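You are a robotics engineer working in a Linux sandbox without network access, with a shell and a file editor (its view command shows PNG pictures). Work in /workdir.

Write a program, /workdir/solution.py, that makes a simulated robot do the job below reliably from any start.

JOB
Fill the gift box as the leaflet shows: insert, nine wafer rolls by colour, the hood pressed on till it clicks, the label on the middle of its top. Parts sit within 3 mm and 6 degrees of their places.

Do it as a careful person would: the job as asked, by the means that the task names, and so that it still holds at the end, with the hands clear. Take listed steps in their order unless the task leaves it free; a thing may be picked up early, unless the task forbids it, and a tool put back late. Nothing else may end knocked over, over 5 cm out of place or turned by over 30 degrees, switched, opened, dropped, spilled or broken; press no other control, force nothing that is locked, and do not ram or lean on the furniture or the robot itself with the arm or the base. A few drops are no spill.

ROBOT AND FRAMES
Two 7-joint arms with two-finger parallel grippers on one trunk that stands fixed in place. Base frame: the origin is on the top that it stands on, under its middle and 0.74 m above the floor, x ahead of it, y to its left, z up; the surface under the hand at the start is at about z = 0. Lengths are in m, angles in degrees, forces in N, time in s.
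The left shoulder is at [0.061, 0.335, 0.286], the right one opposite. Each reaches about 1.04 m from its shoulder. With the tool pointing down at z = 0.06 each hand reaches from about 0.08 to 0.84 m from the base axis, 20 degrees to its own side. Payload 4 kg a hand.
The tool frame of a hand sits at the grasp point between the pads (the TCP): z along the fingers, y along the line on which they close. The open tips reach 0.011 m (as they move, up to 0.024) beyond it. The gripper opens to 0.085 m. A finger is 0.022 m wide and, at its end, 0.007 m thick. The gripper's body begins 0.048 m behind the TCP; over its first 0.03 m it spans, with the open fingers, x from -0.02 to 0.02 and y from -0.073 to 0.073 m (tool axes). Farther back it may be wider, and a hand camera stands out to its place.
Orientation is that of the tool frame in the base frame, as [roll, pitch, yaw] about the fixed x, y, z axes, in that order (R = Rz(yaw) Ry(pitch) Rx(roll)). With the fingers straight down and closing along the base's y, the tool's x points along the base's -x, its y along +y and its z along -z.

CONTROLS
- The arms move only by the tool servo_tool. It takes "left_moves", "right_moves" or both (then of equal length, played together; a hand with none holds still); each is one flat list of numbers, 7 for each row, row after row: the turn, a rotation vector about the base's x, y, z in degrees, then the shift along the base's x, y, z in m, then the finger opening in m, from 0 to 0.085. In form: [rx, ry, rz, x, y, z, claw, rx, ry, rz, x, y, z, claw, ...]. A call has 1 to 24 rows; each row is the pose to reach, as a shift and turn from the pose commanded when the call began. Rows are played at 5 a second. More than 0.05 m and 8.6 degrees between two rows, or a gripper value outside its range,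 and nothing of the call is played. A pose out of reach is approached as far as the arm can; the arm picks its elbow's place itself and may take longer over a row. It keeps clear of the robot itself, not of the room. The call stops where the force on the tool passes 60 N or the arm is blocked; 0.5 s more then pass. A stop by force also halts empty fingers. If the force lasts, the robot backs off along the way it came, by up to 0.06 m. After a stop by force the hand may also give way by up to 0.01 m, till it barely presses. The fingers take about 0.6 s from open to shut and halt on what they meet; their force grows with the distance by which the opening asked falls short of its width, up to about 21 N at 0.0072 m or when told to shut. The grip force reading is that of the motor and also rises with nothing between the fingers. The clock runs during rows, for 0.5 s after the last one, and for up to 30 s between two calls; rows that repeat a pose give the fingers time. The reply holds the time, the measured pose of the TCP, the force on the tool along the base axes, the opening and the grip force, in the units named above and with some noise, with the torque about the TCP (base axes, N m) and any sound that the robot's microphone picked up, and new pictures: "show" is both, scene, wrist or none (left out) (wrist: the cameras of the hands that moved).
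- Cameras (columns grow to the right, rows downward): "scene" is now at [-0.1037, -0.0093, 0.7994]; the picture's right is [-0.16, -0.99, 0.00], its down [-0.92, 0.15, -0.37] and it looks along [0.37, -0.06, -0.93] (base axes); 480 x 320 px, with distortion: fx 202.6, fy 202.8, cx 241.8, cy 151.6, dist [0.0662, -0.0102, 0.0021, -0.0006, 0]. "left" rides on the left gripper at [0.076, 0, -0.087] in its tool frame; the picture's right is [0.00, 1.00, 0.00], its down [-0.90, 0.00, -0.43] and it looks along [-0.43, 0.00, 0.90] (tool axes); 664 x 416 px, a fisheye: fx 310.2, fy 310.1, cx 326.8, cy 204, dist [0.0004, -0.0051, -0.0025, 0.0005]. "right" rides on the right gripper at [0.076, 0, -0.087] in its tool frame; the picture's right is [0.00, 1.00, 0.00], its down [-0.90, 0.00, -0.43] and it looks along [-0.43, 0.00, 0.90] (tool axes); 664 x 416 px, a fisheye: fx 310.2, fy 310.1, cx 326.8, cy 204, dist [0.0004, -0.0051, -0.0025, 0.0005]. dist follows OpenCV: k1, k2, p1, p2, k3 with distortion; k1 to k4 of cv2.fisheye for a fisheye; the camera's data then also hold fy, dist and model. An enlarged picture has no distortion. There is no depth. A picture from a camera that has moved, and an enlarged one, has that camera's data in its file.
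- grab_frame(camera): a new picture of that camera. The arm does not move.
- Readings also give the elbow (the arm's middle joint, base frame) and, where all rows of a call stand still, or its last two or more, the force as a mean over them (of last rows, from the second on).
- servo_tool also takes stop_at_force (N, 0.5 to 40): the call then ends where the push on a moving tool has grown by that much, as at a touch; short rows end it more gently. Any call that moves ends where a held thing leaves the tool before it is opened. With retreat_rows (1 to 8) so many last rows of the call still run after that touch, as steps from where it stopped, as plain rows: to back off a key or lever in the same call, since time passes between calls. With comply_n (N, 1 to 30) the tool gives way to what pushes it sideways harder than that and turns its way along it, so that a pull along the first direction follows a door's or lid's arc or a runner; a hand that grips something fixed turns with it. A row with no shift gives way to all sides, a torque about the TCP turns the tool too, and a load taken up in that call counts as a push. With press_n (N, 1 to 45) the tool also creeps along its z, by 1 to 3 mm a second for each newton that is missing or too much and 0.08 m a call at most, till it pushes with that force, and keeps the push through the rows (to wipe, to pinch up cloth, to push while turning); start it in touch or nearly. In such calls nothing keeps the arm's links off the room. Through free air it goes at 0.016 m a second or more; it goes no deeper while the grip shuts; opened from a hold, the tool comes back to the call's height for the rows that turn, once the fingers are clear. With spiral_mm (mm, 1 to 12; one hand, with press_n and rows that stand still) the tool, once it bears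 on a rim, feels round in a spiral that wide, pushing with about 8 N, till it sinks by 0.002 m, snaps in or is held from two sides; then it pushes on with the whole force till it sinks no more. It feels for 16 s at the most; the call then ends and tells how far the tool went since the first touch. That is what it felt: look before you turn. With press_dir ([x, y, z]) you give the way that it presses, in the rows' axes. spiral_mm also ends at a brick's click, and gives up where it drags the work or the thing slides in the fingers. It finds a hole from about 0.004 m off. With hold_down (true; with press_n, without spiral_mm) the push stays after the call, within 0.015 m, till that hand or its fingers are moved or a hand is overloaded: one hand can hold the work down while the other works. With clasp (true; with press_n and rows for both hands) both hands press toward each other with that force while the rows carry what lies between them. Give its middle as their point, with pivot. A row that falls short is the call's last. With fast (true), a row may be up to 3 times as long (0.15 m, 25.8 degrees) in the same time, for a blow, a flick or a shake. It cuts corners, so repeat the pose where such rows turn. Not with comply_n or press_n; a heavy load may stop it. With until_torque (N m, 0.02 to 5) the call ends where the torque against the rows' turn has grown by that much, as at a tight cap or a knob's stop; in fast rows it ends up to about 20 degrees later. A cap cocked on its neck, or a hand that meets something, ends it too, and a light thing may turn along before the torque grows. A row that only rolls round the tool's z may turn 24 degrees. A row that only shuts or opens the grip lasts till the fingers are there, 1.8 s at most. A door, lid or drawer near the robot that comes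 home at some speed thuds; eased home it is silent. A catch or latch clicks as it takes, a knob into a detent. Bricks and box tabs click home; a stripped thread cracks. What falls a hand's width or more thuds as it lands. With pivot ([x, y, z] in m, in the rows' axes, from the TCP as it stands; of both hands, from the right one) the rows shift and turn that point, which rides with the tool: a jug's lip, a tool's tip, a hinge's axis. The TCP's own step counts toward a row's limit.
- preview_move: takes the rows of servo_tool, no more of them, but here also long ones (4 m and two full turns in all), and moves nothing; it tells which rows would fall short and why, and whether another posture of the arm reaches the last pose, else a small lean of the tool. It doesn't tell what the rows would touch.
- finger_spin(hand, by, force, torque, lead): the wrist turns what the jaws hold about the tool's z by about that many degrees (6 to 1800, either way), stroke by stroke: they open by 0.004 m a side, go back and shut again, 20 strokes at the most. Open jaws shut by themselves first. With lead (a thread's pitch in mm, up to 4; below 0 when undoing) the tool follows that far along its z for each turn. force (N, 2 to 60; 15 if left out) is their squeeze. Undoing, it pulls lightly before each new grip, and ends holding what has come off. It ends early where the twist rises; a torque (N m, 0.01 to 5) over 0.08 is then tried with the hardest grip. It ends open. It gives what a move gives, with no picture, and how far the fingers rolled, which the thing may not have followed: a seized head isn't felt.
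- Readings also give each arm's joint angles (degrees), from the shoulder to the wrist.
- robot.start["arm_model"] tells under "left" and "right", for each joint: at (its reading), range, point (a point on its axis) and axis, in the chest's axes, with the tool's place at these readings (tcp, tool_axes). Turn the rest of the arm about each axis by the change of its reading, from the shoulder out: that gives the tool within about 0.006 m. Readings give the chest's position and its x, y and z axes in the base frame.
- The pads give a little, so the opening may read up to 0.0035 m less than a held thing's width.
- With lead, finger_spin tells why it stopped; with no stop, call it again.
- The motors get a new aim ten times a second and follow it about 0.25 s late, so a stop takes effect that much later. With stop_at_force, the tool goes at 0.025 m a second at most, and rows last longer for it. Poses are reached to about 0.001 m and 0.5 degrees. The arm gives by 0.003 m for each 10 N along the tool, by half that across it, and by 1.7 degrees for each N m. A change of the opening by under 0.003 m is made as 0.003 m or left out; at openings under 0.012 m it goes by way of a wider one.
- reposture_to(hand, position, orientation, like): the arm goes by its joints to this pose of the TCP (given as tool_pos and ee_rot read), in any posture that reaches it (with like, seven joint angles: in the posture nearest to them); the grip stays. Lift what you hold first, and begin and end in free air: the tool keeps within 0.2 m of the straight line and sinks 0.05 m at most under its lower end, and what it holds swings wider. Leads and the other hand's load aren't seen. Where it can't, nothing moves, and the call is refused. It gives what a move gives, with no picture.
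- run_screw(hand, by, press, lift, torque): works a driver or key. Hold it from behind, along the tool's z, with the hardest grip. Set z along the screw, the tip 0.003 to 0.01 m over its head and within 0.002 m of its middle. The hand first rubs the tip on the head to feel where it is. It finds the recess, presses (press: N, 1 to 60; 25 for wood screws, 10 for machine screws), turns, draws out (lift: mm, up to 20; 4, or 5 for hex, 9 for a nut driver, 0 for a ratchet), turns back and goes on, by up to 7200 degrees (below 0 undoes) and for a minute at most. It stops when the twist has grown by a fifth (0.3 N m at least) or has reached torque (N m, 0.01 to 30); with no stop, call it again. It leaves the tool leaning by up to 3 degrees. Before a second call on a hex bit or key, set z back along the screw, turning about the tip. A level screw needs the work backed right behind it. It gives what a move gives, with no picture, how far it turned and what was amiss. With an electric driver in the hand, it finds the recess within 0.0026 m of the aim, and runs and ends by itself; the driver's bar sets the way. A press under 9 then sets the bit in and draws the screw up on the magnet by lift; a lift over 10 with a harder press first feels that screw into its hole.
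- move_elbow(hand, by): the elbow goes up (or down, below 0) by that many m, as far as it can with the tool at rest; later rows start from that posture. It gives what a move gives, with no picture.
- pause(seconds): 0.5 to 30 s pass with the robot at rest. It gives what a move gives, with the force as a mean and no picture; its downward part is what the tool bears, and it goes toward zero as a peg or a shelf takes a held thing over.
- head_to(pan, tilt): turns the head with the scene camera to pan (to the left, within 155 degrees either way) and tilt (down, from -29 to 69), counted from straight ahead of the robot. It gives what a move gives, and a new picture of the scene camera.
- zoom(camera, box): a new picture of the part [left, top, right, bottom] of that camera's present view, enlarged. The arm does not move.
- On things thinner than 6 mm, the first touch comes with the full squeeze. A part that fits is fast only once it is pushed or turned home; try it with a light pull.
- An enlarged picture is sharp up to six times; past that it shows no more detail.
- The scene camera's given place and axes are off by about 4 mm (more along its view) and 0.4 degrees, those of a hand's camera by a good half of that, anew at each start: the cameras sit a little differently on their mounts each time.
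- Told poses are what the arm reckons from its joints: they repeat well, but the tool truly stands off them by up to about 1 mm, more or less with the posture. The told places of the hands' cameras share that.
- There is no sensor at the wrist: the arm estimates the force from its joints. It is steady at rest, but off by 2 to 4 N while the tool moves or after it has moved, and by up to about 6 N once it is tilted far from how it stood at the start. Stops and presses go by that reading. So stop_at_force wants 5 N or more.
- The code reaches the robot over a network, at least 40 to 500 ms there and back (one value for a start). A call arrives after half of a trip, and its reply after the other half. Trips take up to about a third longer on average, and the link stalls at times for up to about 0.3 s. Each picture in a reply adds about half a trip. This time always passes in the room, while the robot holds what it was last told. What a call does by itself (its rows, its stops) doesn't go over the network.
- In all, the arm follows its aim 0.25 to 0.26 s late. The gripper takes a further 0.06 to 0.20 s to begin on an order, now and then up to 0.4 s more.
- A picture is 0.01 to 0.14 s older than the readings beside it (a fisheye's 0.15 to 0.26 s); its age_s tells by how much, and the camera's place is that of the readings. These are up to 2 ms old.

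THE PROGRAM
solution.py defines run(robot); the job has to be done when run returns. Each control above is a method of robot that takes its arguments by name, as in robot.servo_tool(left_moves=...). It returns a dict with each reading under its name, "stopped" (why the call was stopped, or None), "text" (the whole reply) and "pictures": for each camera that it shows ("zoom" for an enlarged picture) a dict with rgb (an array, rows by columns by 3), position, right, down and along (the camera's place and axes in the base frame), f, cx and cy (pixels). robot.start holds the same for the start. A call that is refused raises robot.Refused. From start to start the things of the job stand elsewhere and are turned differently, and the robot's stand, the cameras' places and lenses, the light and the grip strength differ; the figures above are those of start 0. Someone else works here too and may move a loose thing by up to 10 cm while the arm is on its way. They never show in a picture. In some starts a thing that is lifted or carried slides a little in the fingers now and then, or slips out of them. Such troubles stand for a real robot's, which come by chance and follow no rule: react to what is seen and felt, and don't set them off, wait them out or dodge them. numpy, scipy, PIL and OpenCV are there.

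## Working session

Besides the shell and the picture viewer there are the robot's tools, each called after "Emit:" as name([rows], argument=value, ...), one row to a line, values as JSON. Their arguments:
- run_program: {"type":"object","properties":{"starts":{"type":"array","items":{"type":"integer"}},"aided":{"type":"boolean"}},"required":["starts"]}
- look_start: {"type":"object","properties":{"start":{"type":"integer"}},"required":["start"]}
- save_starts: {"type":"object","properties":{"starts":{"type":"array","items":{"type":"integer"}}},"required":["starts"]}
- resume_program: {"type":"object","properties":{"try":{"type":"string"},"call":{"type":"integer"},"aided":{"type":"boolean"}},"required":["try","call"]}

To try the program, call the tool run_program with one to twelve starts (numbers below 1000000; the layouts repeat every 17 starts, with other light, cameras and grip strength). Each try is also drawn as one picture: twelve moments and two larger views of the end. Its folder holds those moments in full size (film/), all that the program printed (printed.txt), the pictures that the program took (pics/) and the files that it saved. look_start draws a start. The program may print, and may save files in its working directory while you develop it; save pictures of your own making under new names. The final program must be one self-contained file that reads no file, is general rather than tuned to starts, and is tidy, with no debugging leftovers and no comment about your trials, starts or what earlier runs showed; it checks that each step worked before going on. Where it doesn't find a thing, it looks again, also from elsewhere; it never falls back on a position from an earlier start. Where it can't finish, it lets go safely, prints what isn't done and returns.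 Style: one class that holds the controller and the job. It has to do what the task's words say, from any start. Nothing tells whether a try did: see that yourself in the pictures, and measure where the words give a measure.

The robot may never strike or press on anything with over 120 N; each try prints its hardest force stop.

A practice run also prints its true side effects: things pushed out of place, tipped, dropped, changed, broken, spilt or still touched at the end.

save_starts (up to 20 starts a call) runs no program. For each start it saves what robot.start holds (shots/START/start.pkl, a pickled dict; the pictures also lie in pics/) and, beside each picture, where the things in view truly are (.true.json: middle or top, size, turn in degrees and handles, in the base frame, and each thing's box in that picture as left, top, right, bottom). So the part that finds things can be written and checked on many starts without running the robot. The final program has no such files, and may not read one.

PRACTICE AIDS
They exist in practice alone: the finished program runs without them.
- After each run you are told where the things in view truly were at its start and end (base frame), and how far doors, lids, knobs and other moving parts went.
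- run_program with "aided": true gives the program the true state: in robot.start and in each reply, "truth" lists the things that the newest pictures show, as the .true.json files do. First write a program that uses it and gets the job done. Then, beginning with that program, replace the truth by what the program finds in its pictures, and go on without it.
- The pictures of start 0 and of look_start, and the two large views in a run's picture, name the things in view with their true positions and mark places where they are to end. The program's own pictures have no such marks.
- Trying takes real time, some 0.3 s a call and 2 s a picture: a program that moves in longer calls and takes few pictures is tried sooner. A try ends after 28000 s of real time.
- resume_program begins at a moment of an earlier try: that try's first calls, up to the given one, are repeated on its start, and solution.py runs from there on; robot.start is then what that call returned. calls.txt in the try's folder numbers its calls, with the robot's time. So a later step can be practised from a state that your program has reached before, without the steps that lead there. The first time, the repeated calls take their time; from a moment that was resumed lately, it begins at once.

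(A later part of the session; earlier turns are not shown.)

```bash
cd /workdir && cat dev/parts/d_job.py | sed -n 1,440p
```

```text
    # ------------------------------------------------------------------ knowing where things are

    def corners(self, name, pose, margin=0.0):
        """A thing's corners, a margin farther out; of the clear hood, those of its lower part."""
        x, y = np.array(SIZE[name][:2]) / 2 + margin
        return carry(pose, list(product((-x, x), (-y, y), (0, 0.02 if name == 'hood' else SIZE[name][2]))))

    def balls(self, name):
        """Balls that cover a thing that can be carried, in its own frame. A roll's origin is its top."""
        if name in FILLING:
            return chain((0, 0, -0.002), (0, 0, 0.008 - ROLL_LENGTH), 0.0088, 14)
        if name == 'label':
            return np.c_[arc((0, 0, 0), LABEL_RADIUS - 0.003, 0, 330, 12)[0], np.full(12, 0.003)]
        if name == 'block':
            feet = [(x, y, 0.012, 0.012) for x, y in product((-0.026, 0, 0.026), (-0.021, 0, 0.021))]
            return np.r_[feet, moved(frame(LABEL_ON_BLOCK), self.balls('label'))]
        length, width, height = SIZE[name]
        radius = min(width, height) / 2
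        return np.concatenate([chain((radius / 2 - length / 2, y, z), (length / 2 - radius / 2, y, z), radius, 12)
                               for y in {radius - width / 2, width / 2 - radius} for z in {radius, height - radius}])

    def hole(self, index):
        """The pose of a hole's mouth."""
        return self.at['insert'] @ frame((*HOLES[index], SIZE['insert'][2]))

    def note(self, name, pose):
        """Note where a thing is; what has been put together moves as one."""
        joined = ['base'] + [part for part in SEAT if part in self.done]
        if name in joined and name in self.at:
            change = pose @ inv(self.at[name])
            self.at.update({part: change @ self.at[part] for part in joined})
        self.at[name] = pose

    def survey(self):
        """Find the things with the head camera, the arms out of its way."""
        for hand in HANDS:
            self.park(hand)
        wanted = {'base': range(0, 180, 3), 'insert': range(0, 360, 3), 'hood': range(0, 180, 2),
                  'rack': range(-135, -45, 3), 'block': range(0, 360, 6)}
        for name, hidden in (('base', 'insert' in self.done), ('hood', 'hood' in self.done), ('block', self.peeled)):
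            if hidden:
                del wanted[name]
        for pan, tilt in ((0, 60), (15, 66), (-15, 54)):
            self.lens['scene'] = self.call('head_to', pan=pan, tilt=tilt)['pictures']['scene']
            shots = [self.look('scene', np.array(list(product((0.08, 0.56), (y - 0.24, y + 0.24), (0,)))))
                     for y in (0, -0.34, 0.34)]
            for name, yaws in list(wanted.items()):
                if name == 'hood' and 'base' not in self.at:
                    continue
                middle = frame((0.31, 0, SEAT[name] if name in self.done else 0))
                pose = self.search(shots, name, middle, (0.23, 0.5), yaws)[0]
                close = self.look('scene', self.corners(name, pose, 0.04))
                pose, score = self.search([close], name, pose, 0.01, range(-4, 5))
                if score > self.sure(name):
                    self.note(name, pose)
                    del wanted[name]
                    if name == 'rack':
                        self.stock = self.rack_colours(close, pose)
            if 'leaflet' not in self.at:
                shot = self.look('scene', np.array(list(product((0.35, 0.8), (-0.45, 0.45), (0,)))))
                far = frame((0.62, 0, 0))
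                self.at['leaflet'] = self.search([shot], 'leaflet', far, (0.2, 0.3), range(-123, -56, 3))[0]
            if not wanted:
                return
        missing = [name for name in wanted if name not in self.at]
        if missing:
            raise RuntimeError('not found: ' + ', '.join(missing))

    def sure(self, name):
        """The least score at which a thing counts as found; a few rolls make the insert harder to tell."""
        return SURE[name] * (0.6 if name == 'insert' and 0 < len(self.filled) < len(HOLES) else 1)

    def fit_insert(self, shot, pose, slack):
        """Fit the insert's outline where the rolls in it leave it in view.

        That outline is faint under the hood, so a full insert is first told by the tops of its rolls.
        """
        full = len(self.filled) == len(HOLES)
        if full:
            pose, score = self.scan_level(shot, 'filling', pose, 3 * slack[0], 2 * slack[5] + 1)
        view = SimpleNamespace(**{**vars(shot), 'hidden': shot.hidden.copy()})
        for index in self.filled:
            shaft = chain((*HOLES[index], 0.042), (*HOLES[index], 0.086), 0.0105, 9)
            self.hide(view, moved(pose, shaft))
        fitted, share = self.fit([view], 'insert', pose, slack, 0.0015 if full else 0.004)
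        return (fitted if share > 0.7 else pose, 2.4 * score) if full else (fitted, share)

    def measure(self, hand, name, shot=None, wide=True):
        """Measure a standing thing from where the hand is, seeking it all around if it has been moved."""
        guess = self.at[name]
        level = frame(guess[:3, 3], yaw_of(guess))
        for reach, turn in ((0.03, 12), (0.13, 180 if name in ('insert', 'block') else 90))[:1 + wide]:
            if shot is None or reach > 0.1:
                shot = self.look(hand, self.corners(name, guess, reach - 0.005))
            pose, score = self.search([shot], name, level, reach, range(-turn, turn + 1, 2 if name == 'hood' else 3))
            if score < 0.8 * self.sure(name):
                continue
            share, slack = 1, (0.005, 0.005, 0, 0, 0, 3)
            if name == 'rack':
                self.stock = self.rack_colours(shot, pose)
            elif name == 'insert':
                pose, share = self.fit_insert(shot, pose, slack)
            elif hand in self.calibrated:
                pose, share = self.fit([shot], name, pose, slack)
            if share > 0.42:
                return self.note(name, pose)
        raise RuntimeError(f'the {name} is not where it was')

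    def measure_box(self, hand, shot):
        """Measure the box in a picture. Returns whether it was still about where it was thought to be."""
        before = self.at['base']
        if 'insert' not in self.done:
            self.measure(hand, 'base', shot)
        else:
            level = frame((*self.at['insert'][:2, 3], SEAT['insert']), yaw_of(self.at['insert']))
            pose, share = self.fit_insert(shot, level, (0.003, 0.003, 0.0003, 0, 0, 1.5))
            if share > 0.6:
                self.note('insert', pose)
            else:
                self.measure(hand, 'insert', shot)
        distance, angle = apart(before, self.at['base'])
        return distance < 0.012 and angle < 4

    def view_from_above(self, hand, name, height=0.15, twists=(0, 60, -60, 120, -120)):
        """Bring the hand's camera over a thing; twists are the wrist's angles to choose from."""
        self.park(OTHER[hand])
        place = self.at[name][:3, 3] * (1, 1, 0)
        heading = np.degrees(np.arctan2(*(place - self.arm[hand].shoulder)[1::-1]))
        views = [frame(place + (0, 0, z), heading + 180 + turn) @ DOWN
                 for z in (height, height + 0.07) for turn in twists]
        costs = [self.effort(hand, view, OPEN, rise=0) + rank for rank, view in enumerate(views)]
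        self.go(hand, views[int(np.argmin(costs))], OPEN)

    def calibrate(self, hand):
        """Fit the camera's true place on the hand from three views of the base."""
        shots, places = [], []
        for turn, height in ((0, 0.2), (120, 0.14), (-120, 0.14)):
            self.view_from_above(hand, 'base', height, (turn, turn + 20, turn - 20))
            shots.append(self.look(hand, self.corners('base', self.at['base'], 0.03)))
            self.measure(hand, 'base', shots[-1])
            places.append(self.at['base'])
        if max(apart(places[0], place)[0] for place in places) > 0.015:
            raise RuntimeError('the base was moved meanwhile')
        self.at['base'], share = self.fit(shots, 'base', places[0], (0.005, 0.005, 0, 0, 0, 3), 0.007, True)
        if share < 0.7:
            raise RuntimeError(f'the {hand} camera could not be calibrated')
        self.calibrated.add(hand)

    # ------------------------------------------------------------------ holding things

    def take(self, hand, name, pose):
        """Note the pose of a thing that the hand holds, and where it was first taken."""
        home = self.held[hand].home if self.held[hand] else pose
        self.homes.setdefault(name, home)
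        self.held[hand] = SimpleNamespace(name=name, inside=inv(self.tool(hand)) @ pose, home=home)
        self.load[hand] = moved(self.held[hand].inside, self.balls(name))

    def holds(self, hand):
        """Whether the thing taken is still between the fingers. A roll is too soft to be felt, the label too thin."""
        name = self.held[hand] and self.held[hand].name
        if name in FILLING:
            return self.fit_held(hand, self.look(hand, moved(self.tool(hand), self.load[hand])[:, :3]))
        return name == 'label' or name and self.reading[hand + '_finger_gap'] > self.claw[hand] + 0.001

    def fit_held(self, hand, shot):
        """Measure how the held thing sits in the fingers, where it may have slid or swung. Returns whether it does."""
        name, pads = self.held[hand].name, self.tool(hand) @ frame((0, 0, self.tip(self.claw[hand]) - 0.007))
        swings, slides = np.arange(-15, 15.1, 0.5), np.arange(-14, 14.1) * 0.001
        swung = np.array([pads @ frame(pitch=swing) @ inv(pads) @ self.held_pose(hand) for swing in swings])
        guesses = (np.array([frame((0, 0, slide)) for slide in slides])[:, None] @ swung).reshape(-1, 4, 4)
        doubt = (4 * abs(slides)[:, None] + 0.003 * abs(swings)).ravel()
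        guess = guesses[(self.scan(shot, name, guesses) - doubt).argmax()]
        if name in FILLING:
            pose, share = self.fit([shot], name, guess, (0.0005, 0.001, 0.001, 1, 1.5, 0), 0.002)
        else:
            slack = (0.004, 0.002, 0.003, 0.5, 3, 1)
            pose, share = self.best_fit(shot, name, [guess, self.held_pose(hand)], slack, 0.004)
        if share > 0.48:
            self.take(hand, name, pose)
        return share > 0.48

    def held_pose(self, hand):
        return self.tool(hand) @ self.held[hand].inside

    def tool_for(self, hand, pose):
        """The tool's pose that brings the held thing to this pose."""
        return pose @ inv(self.held[hand].inside)

    def pick(self, hand, name, hold, width, squeeze):
        """Grip a standing thing by this hold. Returns False, and leaves it, if it is found to have been moved."""
        claw, planned = width + 0.014, self.at[name]
        self.park(OTHER[hand])
        self.go(hand, self.aloft(hand, planned @ hold, OPEN), OPEN)
        self.shunned.append((hand, planned @ hold))
        self.measure(hand, name)
        if name == 'insert' and apart(planned, self.at['hood'])[0] < 0.2:
            with suppress(RuntimeError):
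                self.measure(hand, 'hood', wide=False)
        if apart(planned, self.at[name])[0] > 0.02 or self.effort(hand, self.at[name] @ hold, claw, (name,)) > 400:
            return False
        planned = self.at[name]
        self.glide(hand, raised(planned @ hold, 0.045), claw=min(claw + 0.008, OPEN), step=0.02)
        self.measure(hand, name)
        if apart(planned, self.at[name])[0] > 0.004:
            return False
        self.glide(hand, raised(self.at[name] @ hold, 0.04), claw=claw)
        if self.move(hand, self.at[name] @ hold, step=0.005, stop_at_force=10):
            raise RuntimeError(f'the fingers met something on the way to the {name}')
        self.grip(hand, width - squeeze)
        self.take(hand, name, self.at[name])
        if not self.holds(hand):
            raise RuntimeError(f'the fingers closed on nothing instead of the {name}')
        del self.at[name], self.shunned[-1]
        return True

    def release(self, hand, claw):
        self.grip(hand, claw)
        self.held[hand], self.load[hand] = None, np.zeros((0, 4))

    def free_spot(self, hand):
        """A pose on the table, near where the held part came from, with room for the fingers around it."""
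        held, best = self.held[hand], (np.inf, None)
        things = [box for name, box in self.obstacles().items() if name != 'table']
        for radius in (0, 0.02, 0.04, 0.06, 0.09):
            for offset in arc((0, 0, 0), radius, 0, 330, 12 if radius else 1)[0]:
                spot = frame(held.home[:3, 3] * (1, 1, 0) + offset, yaw_of(held.home))
                gaps = np.array([clearance(moved(spot, self.balls(held.name)), *box) for box in things])
                cost = 400 * radius + 2000 * (ramp(gaps, 0.05, 0) ** 2).sum()
                if cost < best[0]:
                    cost += self.effort(hand, self.tool_for(hand, spot), self.claw[hand], ('table',))
                    best = cheapest((best, (cost, spot)))
        return held.home if best[1] is None else best[1]

    def put_down(self, hand):
        """Set the held thing down safely: a part on the table, a roll or the label where it came from."""
        held = self.held[hand]
        spot = self.free_spot(hand) if held.name in SEAT else held.home
        self.go(hand, self.aloft(hand, self.tool_for(hand, spot), self.claw[hand]))
        self.move(hand, self.tool_for(hand, raised(spot, 0.0015)), step=0.005, stop_at_force=7)
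        if held.name in SEAT:
            self.at[held.name] = spot
        self.release(hand, self.claw[hand] + 0.015)
        self.rise(hand)

    # ------------------------------------------------------------------ insert and hood

    def hold_on(self, name, yaw, lean, offset):
        """The tool's pose, in the part's own frame, that holds the insert or hood across its width."""
        _, width, height = SIZE[name]
        depth = {'insert': 0.0115, 'hood': 0.028}[name] - 0.011 * abs(np.sin(np.radians(lean)))
        return self.pinch(frame((offset, 0, height - depth)), yaw, lean, width)

    def seat(self, name, turn):
        return self.at['base'] @ frame((0, 0, SEAT[name]), turn)

    def plan_part(self, name):
        """Choose the hand, its hold and the way round in which the part goes onto the base; None if none does."""
        claw, best = SIZE[name][1] + 0.014, (400, None)
        touch = (name, 'base', 'filling', 'insert') if name == 'hood' else (name, 'base')
        offsets = (0, 0.012, -0.012, 0.025, -0.025, 0.04, -0.04, 0.055, -0.055)
        for hand in HANDS:
            rival = self.parked(OTHER[hand])
            for offset, lean, yaw in product(offsets, (0, 8, -8, 15, -15, 22, 30, 38), (0, 180)):
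                cost = abs(lean) + 600 * abs(offset)
                if cost < best[0]:
                    hold = self.hold_on(name, yaw, lean, offset)
                    cost += self.effort(hand, self.at[name] @ hold, claw, (name,), rival)
                    for turn in (0, 180) if cost < best[0] else ():
                        total = cost + self.effort(hand, self.seat(name, turn) @ hold, claw, touch, rival)
                        if total < best[0]:
                            best = (total, (hand, hold, turn))
        return best[1]

    def fetch_part(self, name):
        """Pick up the insert or hood. Returns the hand, and the way round in which the part is to go."""
        for _ in range(5):
            plan = self.plan_part(name)
            if plan is None and name == 'insert':
                self.put_down(self.fetch_part('hood')[0])
                plan = self.plan_part(name)
            if plan is None:
                raise RuntimeError(f'no hand can take the {name}')
            hand, hold, turn = plan
            if self.pick(hand, name, hold, SIZE[name][1], SQUEEZE):
                self.glide(hand, raised(self.tool(hand), 0.02), step=0.008, rest=0)
                return hand, turn
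        raise RuntimeError(f'the {name} does not stay in its place')

    def see_part(self, hand):
        """Measure the held part and the box in one picture. Returns whether both are about as expected."""
        name, pose = self.held[hand].name, self.held_pose(hand)
        shot = self.look(hand, np.r_[self.corners(name, pose, 0.005), self.corners('base', self.at['base'], 0.01)])
        if not self.holds(hand):
            raise RuntimeError(f'the {name} has slipped out')
        if not self.fit_held(hand, shot):
            self.shunned.append((hand, self.tool(hand)))
            return False
        if name == 'insert':
            self.hide_solid(shot, self.corners(name, self.held_pose(hand), 0.002))
        return self.measure_box(hand, shot)

    def aim_part(self, hand, turn):
        """Hold the part beside the box, where both are seen: best not over the rack, whose wood hides edges."""
        def view(side, askew):
            beside = self.seat(name, turn) @ frame((0, side * (0.1 if name == 'insert' else 0.13), 0), askew)
            pose = self.aloft(hand, self.tool_for(hand, beside), claw)
            over_rack = norm((pose - self.at['rack'])[:2, 3]) < 0.15
            return self.effort(hand, pose, claw, rise=0) + 40 * over_rack + 3 * abs(askew), pose

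        name, claw = self.held[hand].name, self.claw[hand]
        for _ in range(4):
            self.go(hand, cheapest(view(*choice) for choice in product((1, -1), (0, 15, -15, 30, -30)))[1])
            if self.see_part(hand):
                over = self.aloft(hand, self.tool_for(hand, self.seat(name, turn)), claw)
                return self.glide(hand, over, step=0.02)
        raise RuntimeError(f'the {name} cannot be lined up with the box')

    def feel(self, hand, *poses, step=0.0015):
        """Take the held thing gently through these poses. Returns whether it got to the last one."""
        way = [self.tool_for(hand, pose) for pose in poses]
        self.move(hand, *way, step=step, stop_at_force=7)
        return apart(self.tool(hand), way[-1])[0] < 0.002

    def lower_part(self, hand, turn):
        """Dip one end of the held part past the base's rim, bring it against the wall, and let the other follow."""
        name = self.held[hand].name
        end = frame((SIZE[name][0] / 2, 0, 0))
        way = [self.seat(name, turn) @ end @ frame((along, 0, height), pitch=tilt) @ inv(end)
               for along, height, tilt in DIP[name]]
        self.glide(hand, self.tool_for(hand, way[0]), step=0.015)
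        self.note('base', shifted(self.at['base'], DIP[name][-1][0] * way[-1][:3, 0]))
        return self.feel(hand, *way[1:])

    def place_insert(self):
        """Set the insert into the base, and see that it sits there."""
        hand, turn = self.fetch_part('insert')
        for _ in range(3):
            self.aim_part(hand, turn)
            if self.lower_part(hand, turn):
                break
        else:
            raise RuntimeError('the insert does not go into the base')
        self.release(hand, SIZE['insert'][1] + 0.012)
        self.glide(hand, raised(self.tool(hand), 0.09), step=0.02)
        self.grip(hand, OPEN)
        shot = self.look(hand, self.corners('base', self.at['base'], 0.02))
        pose, share = self.fit_insert(shot, self.seat('insert', turn), (0.003, 0.003, 0.003, 2, 2, 2))
        self.hide_solid(shot, self.corners('insert', pose, 0.0007))
        self.at['base'] = self.fit([shot], 'base', self.at['base'], (0.002, 0.002, 0, 0, 0, 1), 0.003)[0]
        distance, angle = apart(pose, self.seat('insert', turn))
        if share < 0.65 or distance > 0.003 or angle > 3:
            raise RuntimeError('the insert does not sit in the base')
        self.at['insert'] = frame((*pose[:2, 3], SEAT['insert']), yaw_of(pose))

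    def place_hood(self):
        """Lower the hood over the rolls onto the base."""
        hand, turn = self.fetch_part('hood')
        self.clicked = False
        for _ in range(3):
            self.aim_part(hand, turn)
            if self.feel(hand, raised(self.seat('hood', turn), 0.032), step=0.005) \
                    and self.see_part(hand) and self.lower_part(hand, turn):
                break
        else:
            raise RuntimeError('the hood does not go over the base')
        self.release(hand, SIZE['hood'][1] + 0.014)
        # The hood may nudge the insert within the base, so its middle is taken between theirs.
        hood = self.seat('hood', turn)
        self.at['hood'] = shifted(hood, (self.at['insert'] - hood)[:3, 3] * (0.5, 0.5, 0))

    def hood_top(self, heading=0):
        return self.at['hood'] @ frame((0, 0, SIZE['hood'][2]), heading)

    def hover(self):
        """Bring a shut hand over the hood's middle and measure the box. Returns the hand and its hold there."""
        for _ in range(3):
            top, choices = self.hood_top(), []
            for hand, lean, yaw in product(HANDS, (0, 8, -8, 15, -15), range(0, 360, 45)):
                hold = self.pinch(np.eye(4), yaw, lean, 0)
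                distance, angle = apart(top @ hold, self.tool(hand))
                effort = self.effort(hand, top @ hold, 0, ('hood', 'filling'), self.parked(OTHER[hand]), 0.07)
                choices.append((effort + abs(lean) + 50 * distance + 0.03 * angle, hand, hold))
            _, hand, hold = cheapest(choices)
            self.park(OTHER[hand])
            self.go(hand, raised(top @ hold, 0.07), 0)
            shot = self.look(hand, self.corners('base', self.at['base'], 0.01))
            if 'label' in self.done:
                self.hide_solid(shot, carry(top, self.balls('label')[:, :3] * 1.4))
            if self.measure_box(hand, shot):
                return hand, hold
        raise RuntimeError('the box does not stay in its place')

    def press_hood(self):
        """Press on the hood's middle, a little harder each time, till it is heard to click."""
        hand, hold = self.hover()
        spot = self.hood_top() @ hold
        self.glide(hand, raised(spot, 0.018), step=0.01)
        self.move(hand, spot, step=0.002, stop_at_force=5)
        if self.tool(hand)[2, 3] > spot[2, 3] + 0.004:
            raise RuntimeError('the hood stands too high')
        for force, step in ((18, 0.0015), (28, 0.0016), (38, 0.002), (40, 0.004)):
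            self.move(hand, raised(spot, -0.0009 * force), step=step, stop_at_force=force)
            self.move(hand, raised(spot, 0.004), step=0.005)
            if self.clicked:
                return
        raise RuntimeError('the hood did not click')

    # ------------------------------------------------------------------ rolls

    def plan_roll(self, colour):
        """Choose a roll of this colour, a hole for it, the hand, and the hand's poses on the roll."""
        best = (500, None)
        slot = next((slot for slot, kind in enumerate(self.stock) if kind == colour), None)
        if slot is None:
            raise RuntimeError(f'no {colour} roll is left in the rack')
        top = frame(carry(self.at['rack'], (*SLOTS[slot], ROLL_TOP)))
        holes = [index for index in FILLING[colour] if index not in self.filled]
        for hand, lean in product(('right', 'left'), (0, 8, -8, 14, 20, 25, 30)):
            cost = abs(lean) + 60 * (hand == 'left')
            if cost > best[0]:
                continue
            rival = self.parked(OTHER[hand])
            hold = self.pinch(frame((0.005 * np.tan(np.radians(lean)), 0, -0.014 + 0.0001 * abs(lean))), 0, lean, 0)
            picks = [(self.effort(hand, top @ frame(yaw=yaw) @ hold, 0.03, ('stock',), rival), yaw)
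                     for yaw in range(0, 360, 15)]
            for index, turn in product(holes, (90, -90)):
                inward = turn * HOLES[index][1] > 0
                goal = self.hole(index) @ frame((0, 0, 0.058), turn)
                total = cost + self.effort(hand, goal @ hold, 0.02, ('filling',), rival) + inward * (6 + abs(lean))
                if total < best[0]:
                    wrist = self.posture(hand, goal @ hold, 0.02, ('filling',), rival)[1][6]
                    for effort, yaw in picks:
                        if total + effort < best[0]:
                            swing = min(abs(q[6] - wrist) for q in self.inverse(hand, top @ frame(yaw=yaw) @ hold))
                            if total + effort + 0.02 * swing < best[0]:
                                best = (total + effort + 0.02 * swing, (hand, slot, yaw, hold, index, turn))
        if best[1] is None:
            raise RuntimeError(f'no hand can bring a {colour} roll to its hole')
        return best[1]
```

```bash
cd /workdir && cat dev/parts/b_motion.py
```

```text
class GiftBox:
    """The controller and the job. A step that can't go on raises RuntimeError."""

    def __init__(self, robot):
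        self.robot = robot
        self.reading = dict(robot.start)
        self.lens = dict(robot.start['pictures'])
        self.mount = {hand: inv(self.tool(hand)) @ self.camera_pose(self.lens[hand]) for hand in HANDS}
        self.trim = {camera: np.eye(4) for camera in self.lens}      # each camera's error on its mount
        self.calibrated = set()
        self.table_tone = {}
        self.arm = {hand: self.straighten(robot.start['arm_model'][hand]) for hand in HANDS}
        self.claw = {hand: min(self.reading[hand + '_finger_gap'], OPEN) for hand in HANDS}
        self.aim = {hand: self.tool(hand)[:3, 3] for hand in HANDS}
        self.held = dict.fromkeys(HANDS)
        self.load = {hand: np.zeros((0, 4)) for hand in HANDS}       # balls that cover the held thing
        self.at = {}                             # the poses of the standing things
        self.homes = {}                          # where each thing was first taken
        self.shunned = []                        # the hands' poses that did not work
        self.stock = []                          # the colours in the rack's slots
        self.filled = set()                      # the insert's holes that have their roll
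        self.errand = None                       # hand, hole and heading for the roll under way
        self.clicked = self.peeled = False
        self.done = []

    # ------------------------------------------------------------------ the arms' geometry

    def tool(self, hand):
        roll, pitch, yaw = self.reading[hand + '_ee_rot']
        return frame(self.reading[hand + '_tool_pos'], yaw, pitch, roll)

    def joints(self, hand):
        return np.array(self.reading[hand + '_joint angles'], float)

    def straighten(self, model):
        """The arm's points, axes and tool with every joint at zero, when it stands straight up."""
        points = np.array([*model['point'], model['tcp']]) + self.reading['chest position']
        axes, tool = np.array(model['axis'], float), np.array(model['tool_axes']).T
        axes /= norm(axes, axis=1, keepdims=True)
        for i in range(6, -1, -1):
            turn = cv2.Rodrigues(-np.radians(model['at'][i]) * axes[i])[0]
            points[i + 1:] = (points[i + 1:] - points[i]) @ turn.T + points[i]
            axes[i + 1:], tool = axes[i + 1:] @ turn.T, turn @ tool
        return SimpleNamespace(points=points, axes=axes, tool=Rotation.from_matrix(tool).as_matrix(),
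                               limits=np.array(model['range']), shoulder=np.r_[points[0, :2], points[1, 2]])

    def forward(self, hand, joints):
        """The elbow's place and the tool's pose at these joint angles."""
        arm = self.arm[hand]
        points, tool = arm.points.copy(), np.eye(4)
        tool[:3, :3] = arm.tool
        for i in range(6, -1, -1):
            turn = cv2.Rodrigues(np.radians(joints[i]) * arm.axes[i])[0]
            points[i + 1:] = (points[i + 1:] - points[i]) @ turn.T + points[i]
            tool[:3, :3] = turn @ tool[:3, :3]
        tool[:3, 3] = points[7]
        return points[3], tool

    def inverse(self, hand, pose):
        """Joint angles for a pose, with the elbow straight above the line from shoulder to wrist."""
        arm = self.arm[hand]
        upper, fore, wrist = np.diff(arm.points[1::2, 2])
        aside = arm.points[5, 1] - arm.points[0, 1]
        x, y, z = pose[:3, 3] - wrist * pose[:3, 2] - arm.shoulder
        out = np.sqrt(max(x * x + y * y - aside * aside, 1e-9))
        cosine = (out * out + z * z - upper * upper - fore * fore) / (2 * upper * fore)
        if abs(cosine) > 0.96 or out < 0.06:
            return []
        swing, bend = np.arctan2(y, x) - np.arctan2(aside, out), np.arccos(cosine)
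        lean = np.arctan2(out, z) - np.arctan2(fore * np.sin(bend), upper + fore * cosine)
        rest = frame(yaw=np.degrees(swing), pitch=np.degrees(lean + bend))[:3, :3].T @ pose[:3, :3] @ arm.tool.T
        a, c = np.arctan2(rest[1, 2], rest[0, 2]), np.arctan2(rest[2, 1], -rest[2, 0])
        b = np.arccos(np.clip(rest[2, 2], -1, 1))
        answers = [(np.degrees([swing, lean, 0, bend, *twists]) * np.round(arm.axes.sum(1)) + 180) % 360 - 180
                   for twists in ((a, b, c), (a + np.pi, -b, c + np.pi))]
        margin = np.array([20, 5, 0, 3, 10, 4, 4])
        return [q for q in answers if (q > arm.limits[:, 0] + margin).all() and (q < arm.limits[:, 1] - margin).all()]

    def tip(self, claw):
        """How far the finger tips reach beyond the TCP at this opening."""
        return np.interp(claw, (0.016, 0.047, 0.06, OPEN), (0.024, 0.0213, 0.019, 0.011))

    def pinch(self, place, yaw, lean, claw):
        """The tool pose with the finger tips at a place, the wrist leaning toward the camera's side."""
        return place @ frame(yaw=yaw, pitch=-lean) @ DOWN @ frame((0, 0, -self.tip(claw)))

    def hand_balls(self, claw):
        """Balls that cover the hand in the tool frame: first the fingers, then links, body, camera and wrist."""
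        tip, half = self.tip(claw), claw / 2
        knuckle = np.array([np.interp(claw, (0, 0.047, OPEN), (0.0555, 0.0615, 0.062)), -0.064 - 0.28 * claw])
        fingers, links = [], []
        for side in (-1, 1):
            for x in (-1, 0, 1):
                pad, back = (0.007 * x, side * (half + 0.004)), (0.004 * x, side * (half + 0.008))
                fingers += [chain((*pad, tip - 0.003), (*pad, tip - 0.036), 0.0042, 7),
                            chain((*back, tip - 0.012), (*back, tip - 0.045), 0.006, 5)]
            for x in (-0.008, 0.008):
                outer, inner = (x, side * (half + 0.026), tip - 0.049), (1.4 * x, side * (half + 0.009), tip - 0.045)
                links += [chain(outer, (x, side * knuckle[0], knuckle[1]), 0.0075, 6),
                          chain(inner, (1.4 * x, side * 0.013, -0.08), 0.008, 5)]
        body = [(0, 0, -0.075, 0.03), (0, 0, -0.1, 0.042), (0, 0, -0.13, 0.042), (0.076, 0, -0.098, 0.021),
                (0.05, 0, -0.113, 0.015), (-0.042, 0, -0.102, 0.027),
                (0.052, -0.025, -0.153, 0.026), (0.052, 0.025, -0.153, 0.026)]
        return np.concatenate(fingers + links + [body, chain((0, 0, -0.17), (0, 0, -0.31), 0.047, 4)])

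    def arm_balls(self, hand, joints, claw):
        """Balls that cover the load, the hand and the arm, in that order."""
        elbow, tool = self.forward(hand, joints)
        shoulder = self.arm[hand].shoulder
        return np.r_[moved(tool, np.r_[self.load[hand], self.hand_balls(claw)]),
                     chain(carry(tool, (0, 0, -0.31)), elbow, 0.05, 6),
                     chain(elbow, 0.6 * shoulder + 0.4 * elbow, 0.055, 5)]

    def obstacles(self):
        """Boxes to keep clear of: the pose of each one's middle, and its half sizes."""
        boxes = {'table': (frame((0, 0, -1)), (3, 3, 1)), 'mast': (frame((-0.02, 0, 0)), (0.06, 0.035, 0.9))}
        for hand, yaw in product(HANDS, (0, 45, 90, 135)):
            boxes[hand, yaw] = (frame(self.arm[hand].shoulder * (1, 1, 0), yaw), (0.061, 0.0253, 0.33))
        for name in SURE:
            if name in self.at:
                boxes[name] = (self.at[name], np.multiply(SIZE[name], (0.5, 0.5, 1)))
        if any(self.stock):
            boxes['stock'] = (self.at['rack'], (0.061, 0.061, ROLL_TOP))
        if self.filled:
            boxes['filling'] = (self.at['base'], (0.075, 0.023, ROLL_TOP))
        if 'leaflet' in self.at:
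            slope = self.at['leaflet'] @ frame((0, -0.107, 0), roll=-22) @ frame((0, 0.04, 0))
            boxes['leaflet'] = (slope, (0.222, 0.04, 0.3))
            boxes['shelf'] = (self.at['leaflet'] @ frame((0, 0.35, 1.2)), (2, 0.48, 0.48))
        else:
            boxes['leaflet'] = (frame((0.9, 0, 0)), (0.5, 1, SIZE['leaflet'][2]))
        # The room's side wall isn't measured, so the arms stay near the things and their own stands.
        edge = min([-0.49] + [pose[1, 3] - 0.3 for name, pose in self.at.items() if name == 'rack'])
        boxes['wall'] = (frame((0, edge - 1, 0)), (3, 1, 3))
        return boxes

    def gaps(self, hand, joints, claw, touch=(), rival=None):
        """The arm's distance from each obstacle and from the other arm. Fingers and load may touch some."""
        balls, near = self.arm_balls(hand, joints, claw), len(self.load[hand]) + FINGERS
        gaps = [clearance(balls[near:] if name in touch else balls, *box) for name, box in self.obstacles().items()]
        other = OTHER[hand]
        rival = self.arm_balls(other, self.joints(other), self.claw[other]) if rival is None else rival
        return np.array(gaps + [between(balls, rival[len(self.load[other])::2])])

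    def posture(self, hand, pose, claw, touch=(), rival=None):
        """The best joint angles for a pose, after a cost that grows as reach and room get tight."""
        best = (np.inf, None)
        for joints in self.inverse(hand, pose):
            gaps = self.gaps(hand, joints, claw, touch, rival)
            cost = 40 * (ramp(gaps, 0.04, 0) ** 2).sum() + 1000 * (gaps < 0.002).sum() + 0.04 * abs(joints[4]) \
                + 0.5 * max(0, 25 - abs(joints[5])) + 0.5 * max(0, 45 - joints[3]) + 0.5 * max(0, joints[3] - 136) \
                + 0.3 * max(0, abs(joints[6]) - 160)
            if cost < best[0]:
                best = (cost, joints)
        return best

    def aloft(self, hand, pose, claw):
        """The pose, raised till hand and load pass over everything on the table."""
        balls = moved(pose, np.r_[self.load[hand], self.hand_balls(claw)])
        return raised(pose, max(0, CEILING + 0.025 - (balls[:, 2] - balls[:, 3]).min()))

    def effort(self, hand, pose, claw, touch=(), rival=None, rise=0.12):
        """The cost of working at a pose that is approached from straight above."""
        cost, joints = self.posture(hand, pose, claw, touch, rival)
        if joints is None:
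            return np.inf
        above = [q for q in self.inverse(hand, raised(pose, rise)) if abs(q - joints).max() < 70]
        failed = sum(side == hand and norm((pose - other)[:2, 3]) < 0.025 and apart(pose, other)[1] < 12
                     for side, other in self.shunned)
        return cost + 60 * failed + (0 if above else np.inf)

    # ------------------------------------------------------------------ moving

    def call(self, control, **arguments):
        reply = getattr(self.robot, control)(**arguments)
        self.reading.update(reply)
        self.clicked |= any(text.startswith('heard') and ('snap' in text or 'click' in text)
                            for text in reply['text'].splitlines())
        return reply

    def commanded(self, hand):
        """The pose from which the robot counts the next rows."""
        pose = self.tool(hand)
        pose[:3, 3] = self.aim[hand]
        return pose

    def move(self, hand, *poses, claw=None, step=0.035, rest=2, **options):
        """Take the tool through poses in straight lines. Returns why it stopped short, or None."""
        self.claw[hand] = self.claw[hand] if claw is None else claw
        path = [self.commanded(hand)]
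        for pose in poses:
            distance, angle = apart(path[-1], pose)
            count = int(max(distance / step, angle / 7)) + 1
            path += [blend(path[-1], pose, (i + 1) / count) for i in range(count)]
        path += [path[-1]] * rest
        for first in range(0, len(path) - 1, 24):
            start, rows = path[first], []
            for pose in path[first + 1:first + 25]:
                rows += [*Rotation.from_matrix(pose[:3, :3] @ start[:3, :3].T).as_rotvec(degrees=True),
                         *(pose[:3, 3] - start[:3, 3]), self.claw[hand]]
            reply = self.call('servo_tool', **{hand + '_moves': [float(v) for v in rows]}, **options)
            if reply['stopped']:
                break
        astray = reply['stopped'] or 'press_n' in options or apart(path[-1], self.tool(hand))[0] > 0.0012
        self.aim[hand] = (self.tool(hand) if astray else path[-1])[:3, 3]
        return reply['stopped']

    def glide(self, hand, *poses, **options):
        """A move through free air, which has to arrive."""
        stopped = self.move(hand, *poses, **options)
        if stopped or (poses and apart(self.tool(hand), poses[-1])[0] > 0.006):
            raise RuntimeError(f'the {hand} hand did not get through: {stopped or "out of reach"}')

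    def grip(self, hand, claw):
        return self.move(hand, claw=claw, rest=5)

    def rise(self, hand):
        high = self.aloft(hand, self.tool(hand), self.claw[hand])
        if apart(high, self.tool(hand))[0] > 0.004:
            self.glide(hand, high, step=0.025, rest=0)

    def swing(self, hand, pose, joints, splits=2):
        """Go by the joints to a pose: in halves if the robot refuses the whole way, and at last by the servo."""
        angles = Rotation.from_matrix(pose[:3, :3]).as_euler('xyz', degrees=True)
        try:
            reply = self.call('reposture_to', hand=hand, position=pose[:3, 3].tolist(),
                              orientation=angles.tolist(), like=joints.tolist())
        except self.robot.Refused:
            if not splits:
                way = np.linspace(self.joints(hand), joints, 6)[1:-1]
                return self.glide(hand, *[self.forward(hand, stage)[1] for stage in way], pose)
            halfway = (self.joints(hand) + joints) / 2
            self.swing(hand, self.forward(hand, halfway)[1], halfway, splits - 1)
            return self.swing(hand, pose, joints, splits - 1)
        self.aim[hand] = (self.tool(hand) if reply['stopped'] else pose)[:3, 3]
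        if reply['stopped']:
            raise RuntimeError(f'the {hand} arm was stopped: {reply["stopped"]}')

    def headroom(self, hand, route, least):
        """The least room on a way through these joint angles; what is near at its start may stay so."""
        room, grace = np.inf, np.maximum(0.02 - self.gaps(hand, route[0], self.claw[hand]), 0)
        for start, end in zip(route, route[1:]):
            for joints in np.linspace(start, end, int(abs(end - start).max() / 8) + 3)[1:]:
                balls = self.arm_balls(hand, joints, self.claw[hand])
                room = min(room, (self.gaps(hand, joints, self.claw[hand]) + grace).min(),
                           (balls[:, 2] - balls[:, 3]).min() - CEILING + 0.01)
                if room < least:
                    return room
        return room

    def routes(self, hand, pose, like):
        """Ways to a pose as lists of stops (pose, joint angles): the direct one first, then detours.

        With a load, which may slip, detours that stay low come first.
        """
        def stop_at(place, near):
            answers = self.inverse(hand, place)
            return (place, min(answers, key=lambda q: abs(q - near).sum())) if answers else None

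        here, now, goal = self.tool(hand), self.joints(hand), stop_at(pose, like)
        if goal is None:
            raise RuntimeError(f'the {hand} arm does not reach')
        yield [goal]
        way, chance = goal[1] - now, np.random.default_rng(0)
        middles = [now + way * (*[share] * 6, turned)
                   for share, turned in product((0.5, 0.25, 0.75, 1, 0), (0, 1, 0.5))]
        for share, turn in product((0.5, 0.2, 0.8), (0, 90, -90)):
            shoulder, wrist = (now + share * way)[[0, 6]]
            middles.append(np.array([shoulder, 0, 0, 85, 0, 90, np.clip(wrist + turn, -170, 170)]))
        middles += list(now + chance.uniform(0, 1, (200, 7)) * way
                        + chance.normal(0, (25, 15, 0, 15, 10, 10, 0), (200, 7)))
        detours = [(self.forward(hand, middle)[1], middle) for middle in middles]
        for place, middle in detours[:60] if self.held[hand] else ():
            yield [stop_at(raised(place, max(here[2, 3], pose[2, 3]) + 0.005 - place[2, 3]), middle), goal]
        for by in (0.05, 0.12, 0.22):
            yield [stop_at(raised(here, by), now), stop_at(raised(pose, by), like), goal]
        yield from ([stop_at(place, middle), goal] for place, middle in detours if place[2, 3] < 0.55)

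    def travel(self, hand, pose, like):
        """Go by the joints to a pose high over the table, by a detour where the direct way is tight."""
        best = (0, None)
        for route in filter(all, self.routes(hand, pose, like)):
            room = self.headroom(hand, [self.joints(hand)] + [joints for _, joints in route], best[0] + 0.003)
            if room > best[0] + 0.003:
                best = (room, route)
            if best[0] > 0.015:
                break
        if best[1] is None:
            raise RuntimeError(f'the {hand} arm has no free way')
        for place, joints in best[1]:
            self.swing(hand, place, joints)

    def go(self, hand, pose, claw=None, touch=()):
        """Up, over and down to a pose. One that the hand does not get to is shunned in later plans."""
        claw = self.claw[hand] if claw is None else claw
        joints = self.posture(hand, pose, claw, touch)[1]
        self.shunned.append((hand, pose))
        if joints is None:
            raise RuntimeError(f'the {hand} arm does not reach')
        self.rise(hand)
        if abs(claw - self.claw[hand]) > 0.003:
            self.move(hand, claw=claw, rest=1)
        self.travel(hand, self.aloft(hand, pose, claw), joints)
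        self.glide(hand, pose, step=0.025)
        self.shunned.pop()

    def parked(self, hand):
        """Balls that cover the arm in its parking place."""
        return self.arm_balls(hand, self.inverse(hand, frame(*PARK[hand]) @ DOWN)[0], OPEN)

    def park(self, hand):
        pose = frame(*PARK[hand]) @ DOWN
        if apart(self.tool(hand), pose)[0] > 0.02:
            self.go(hand, pose)
```

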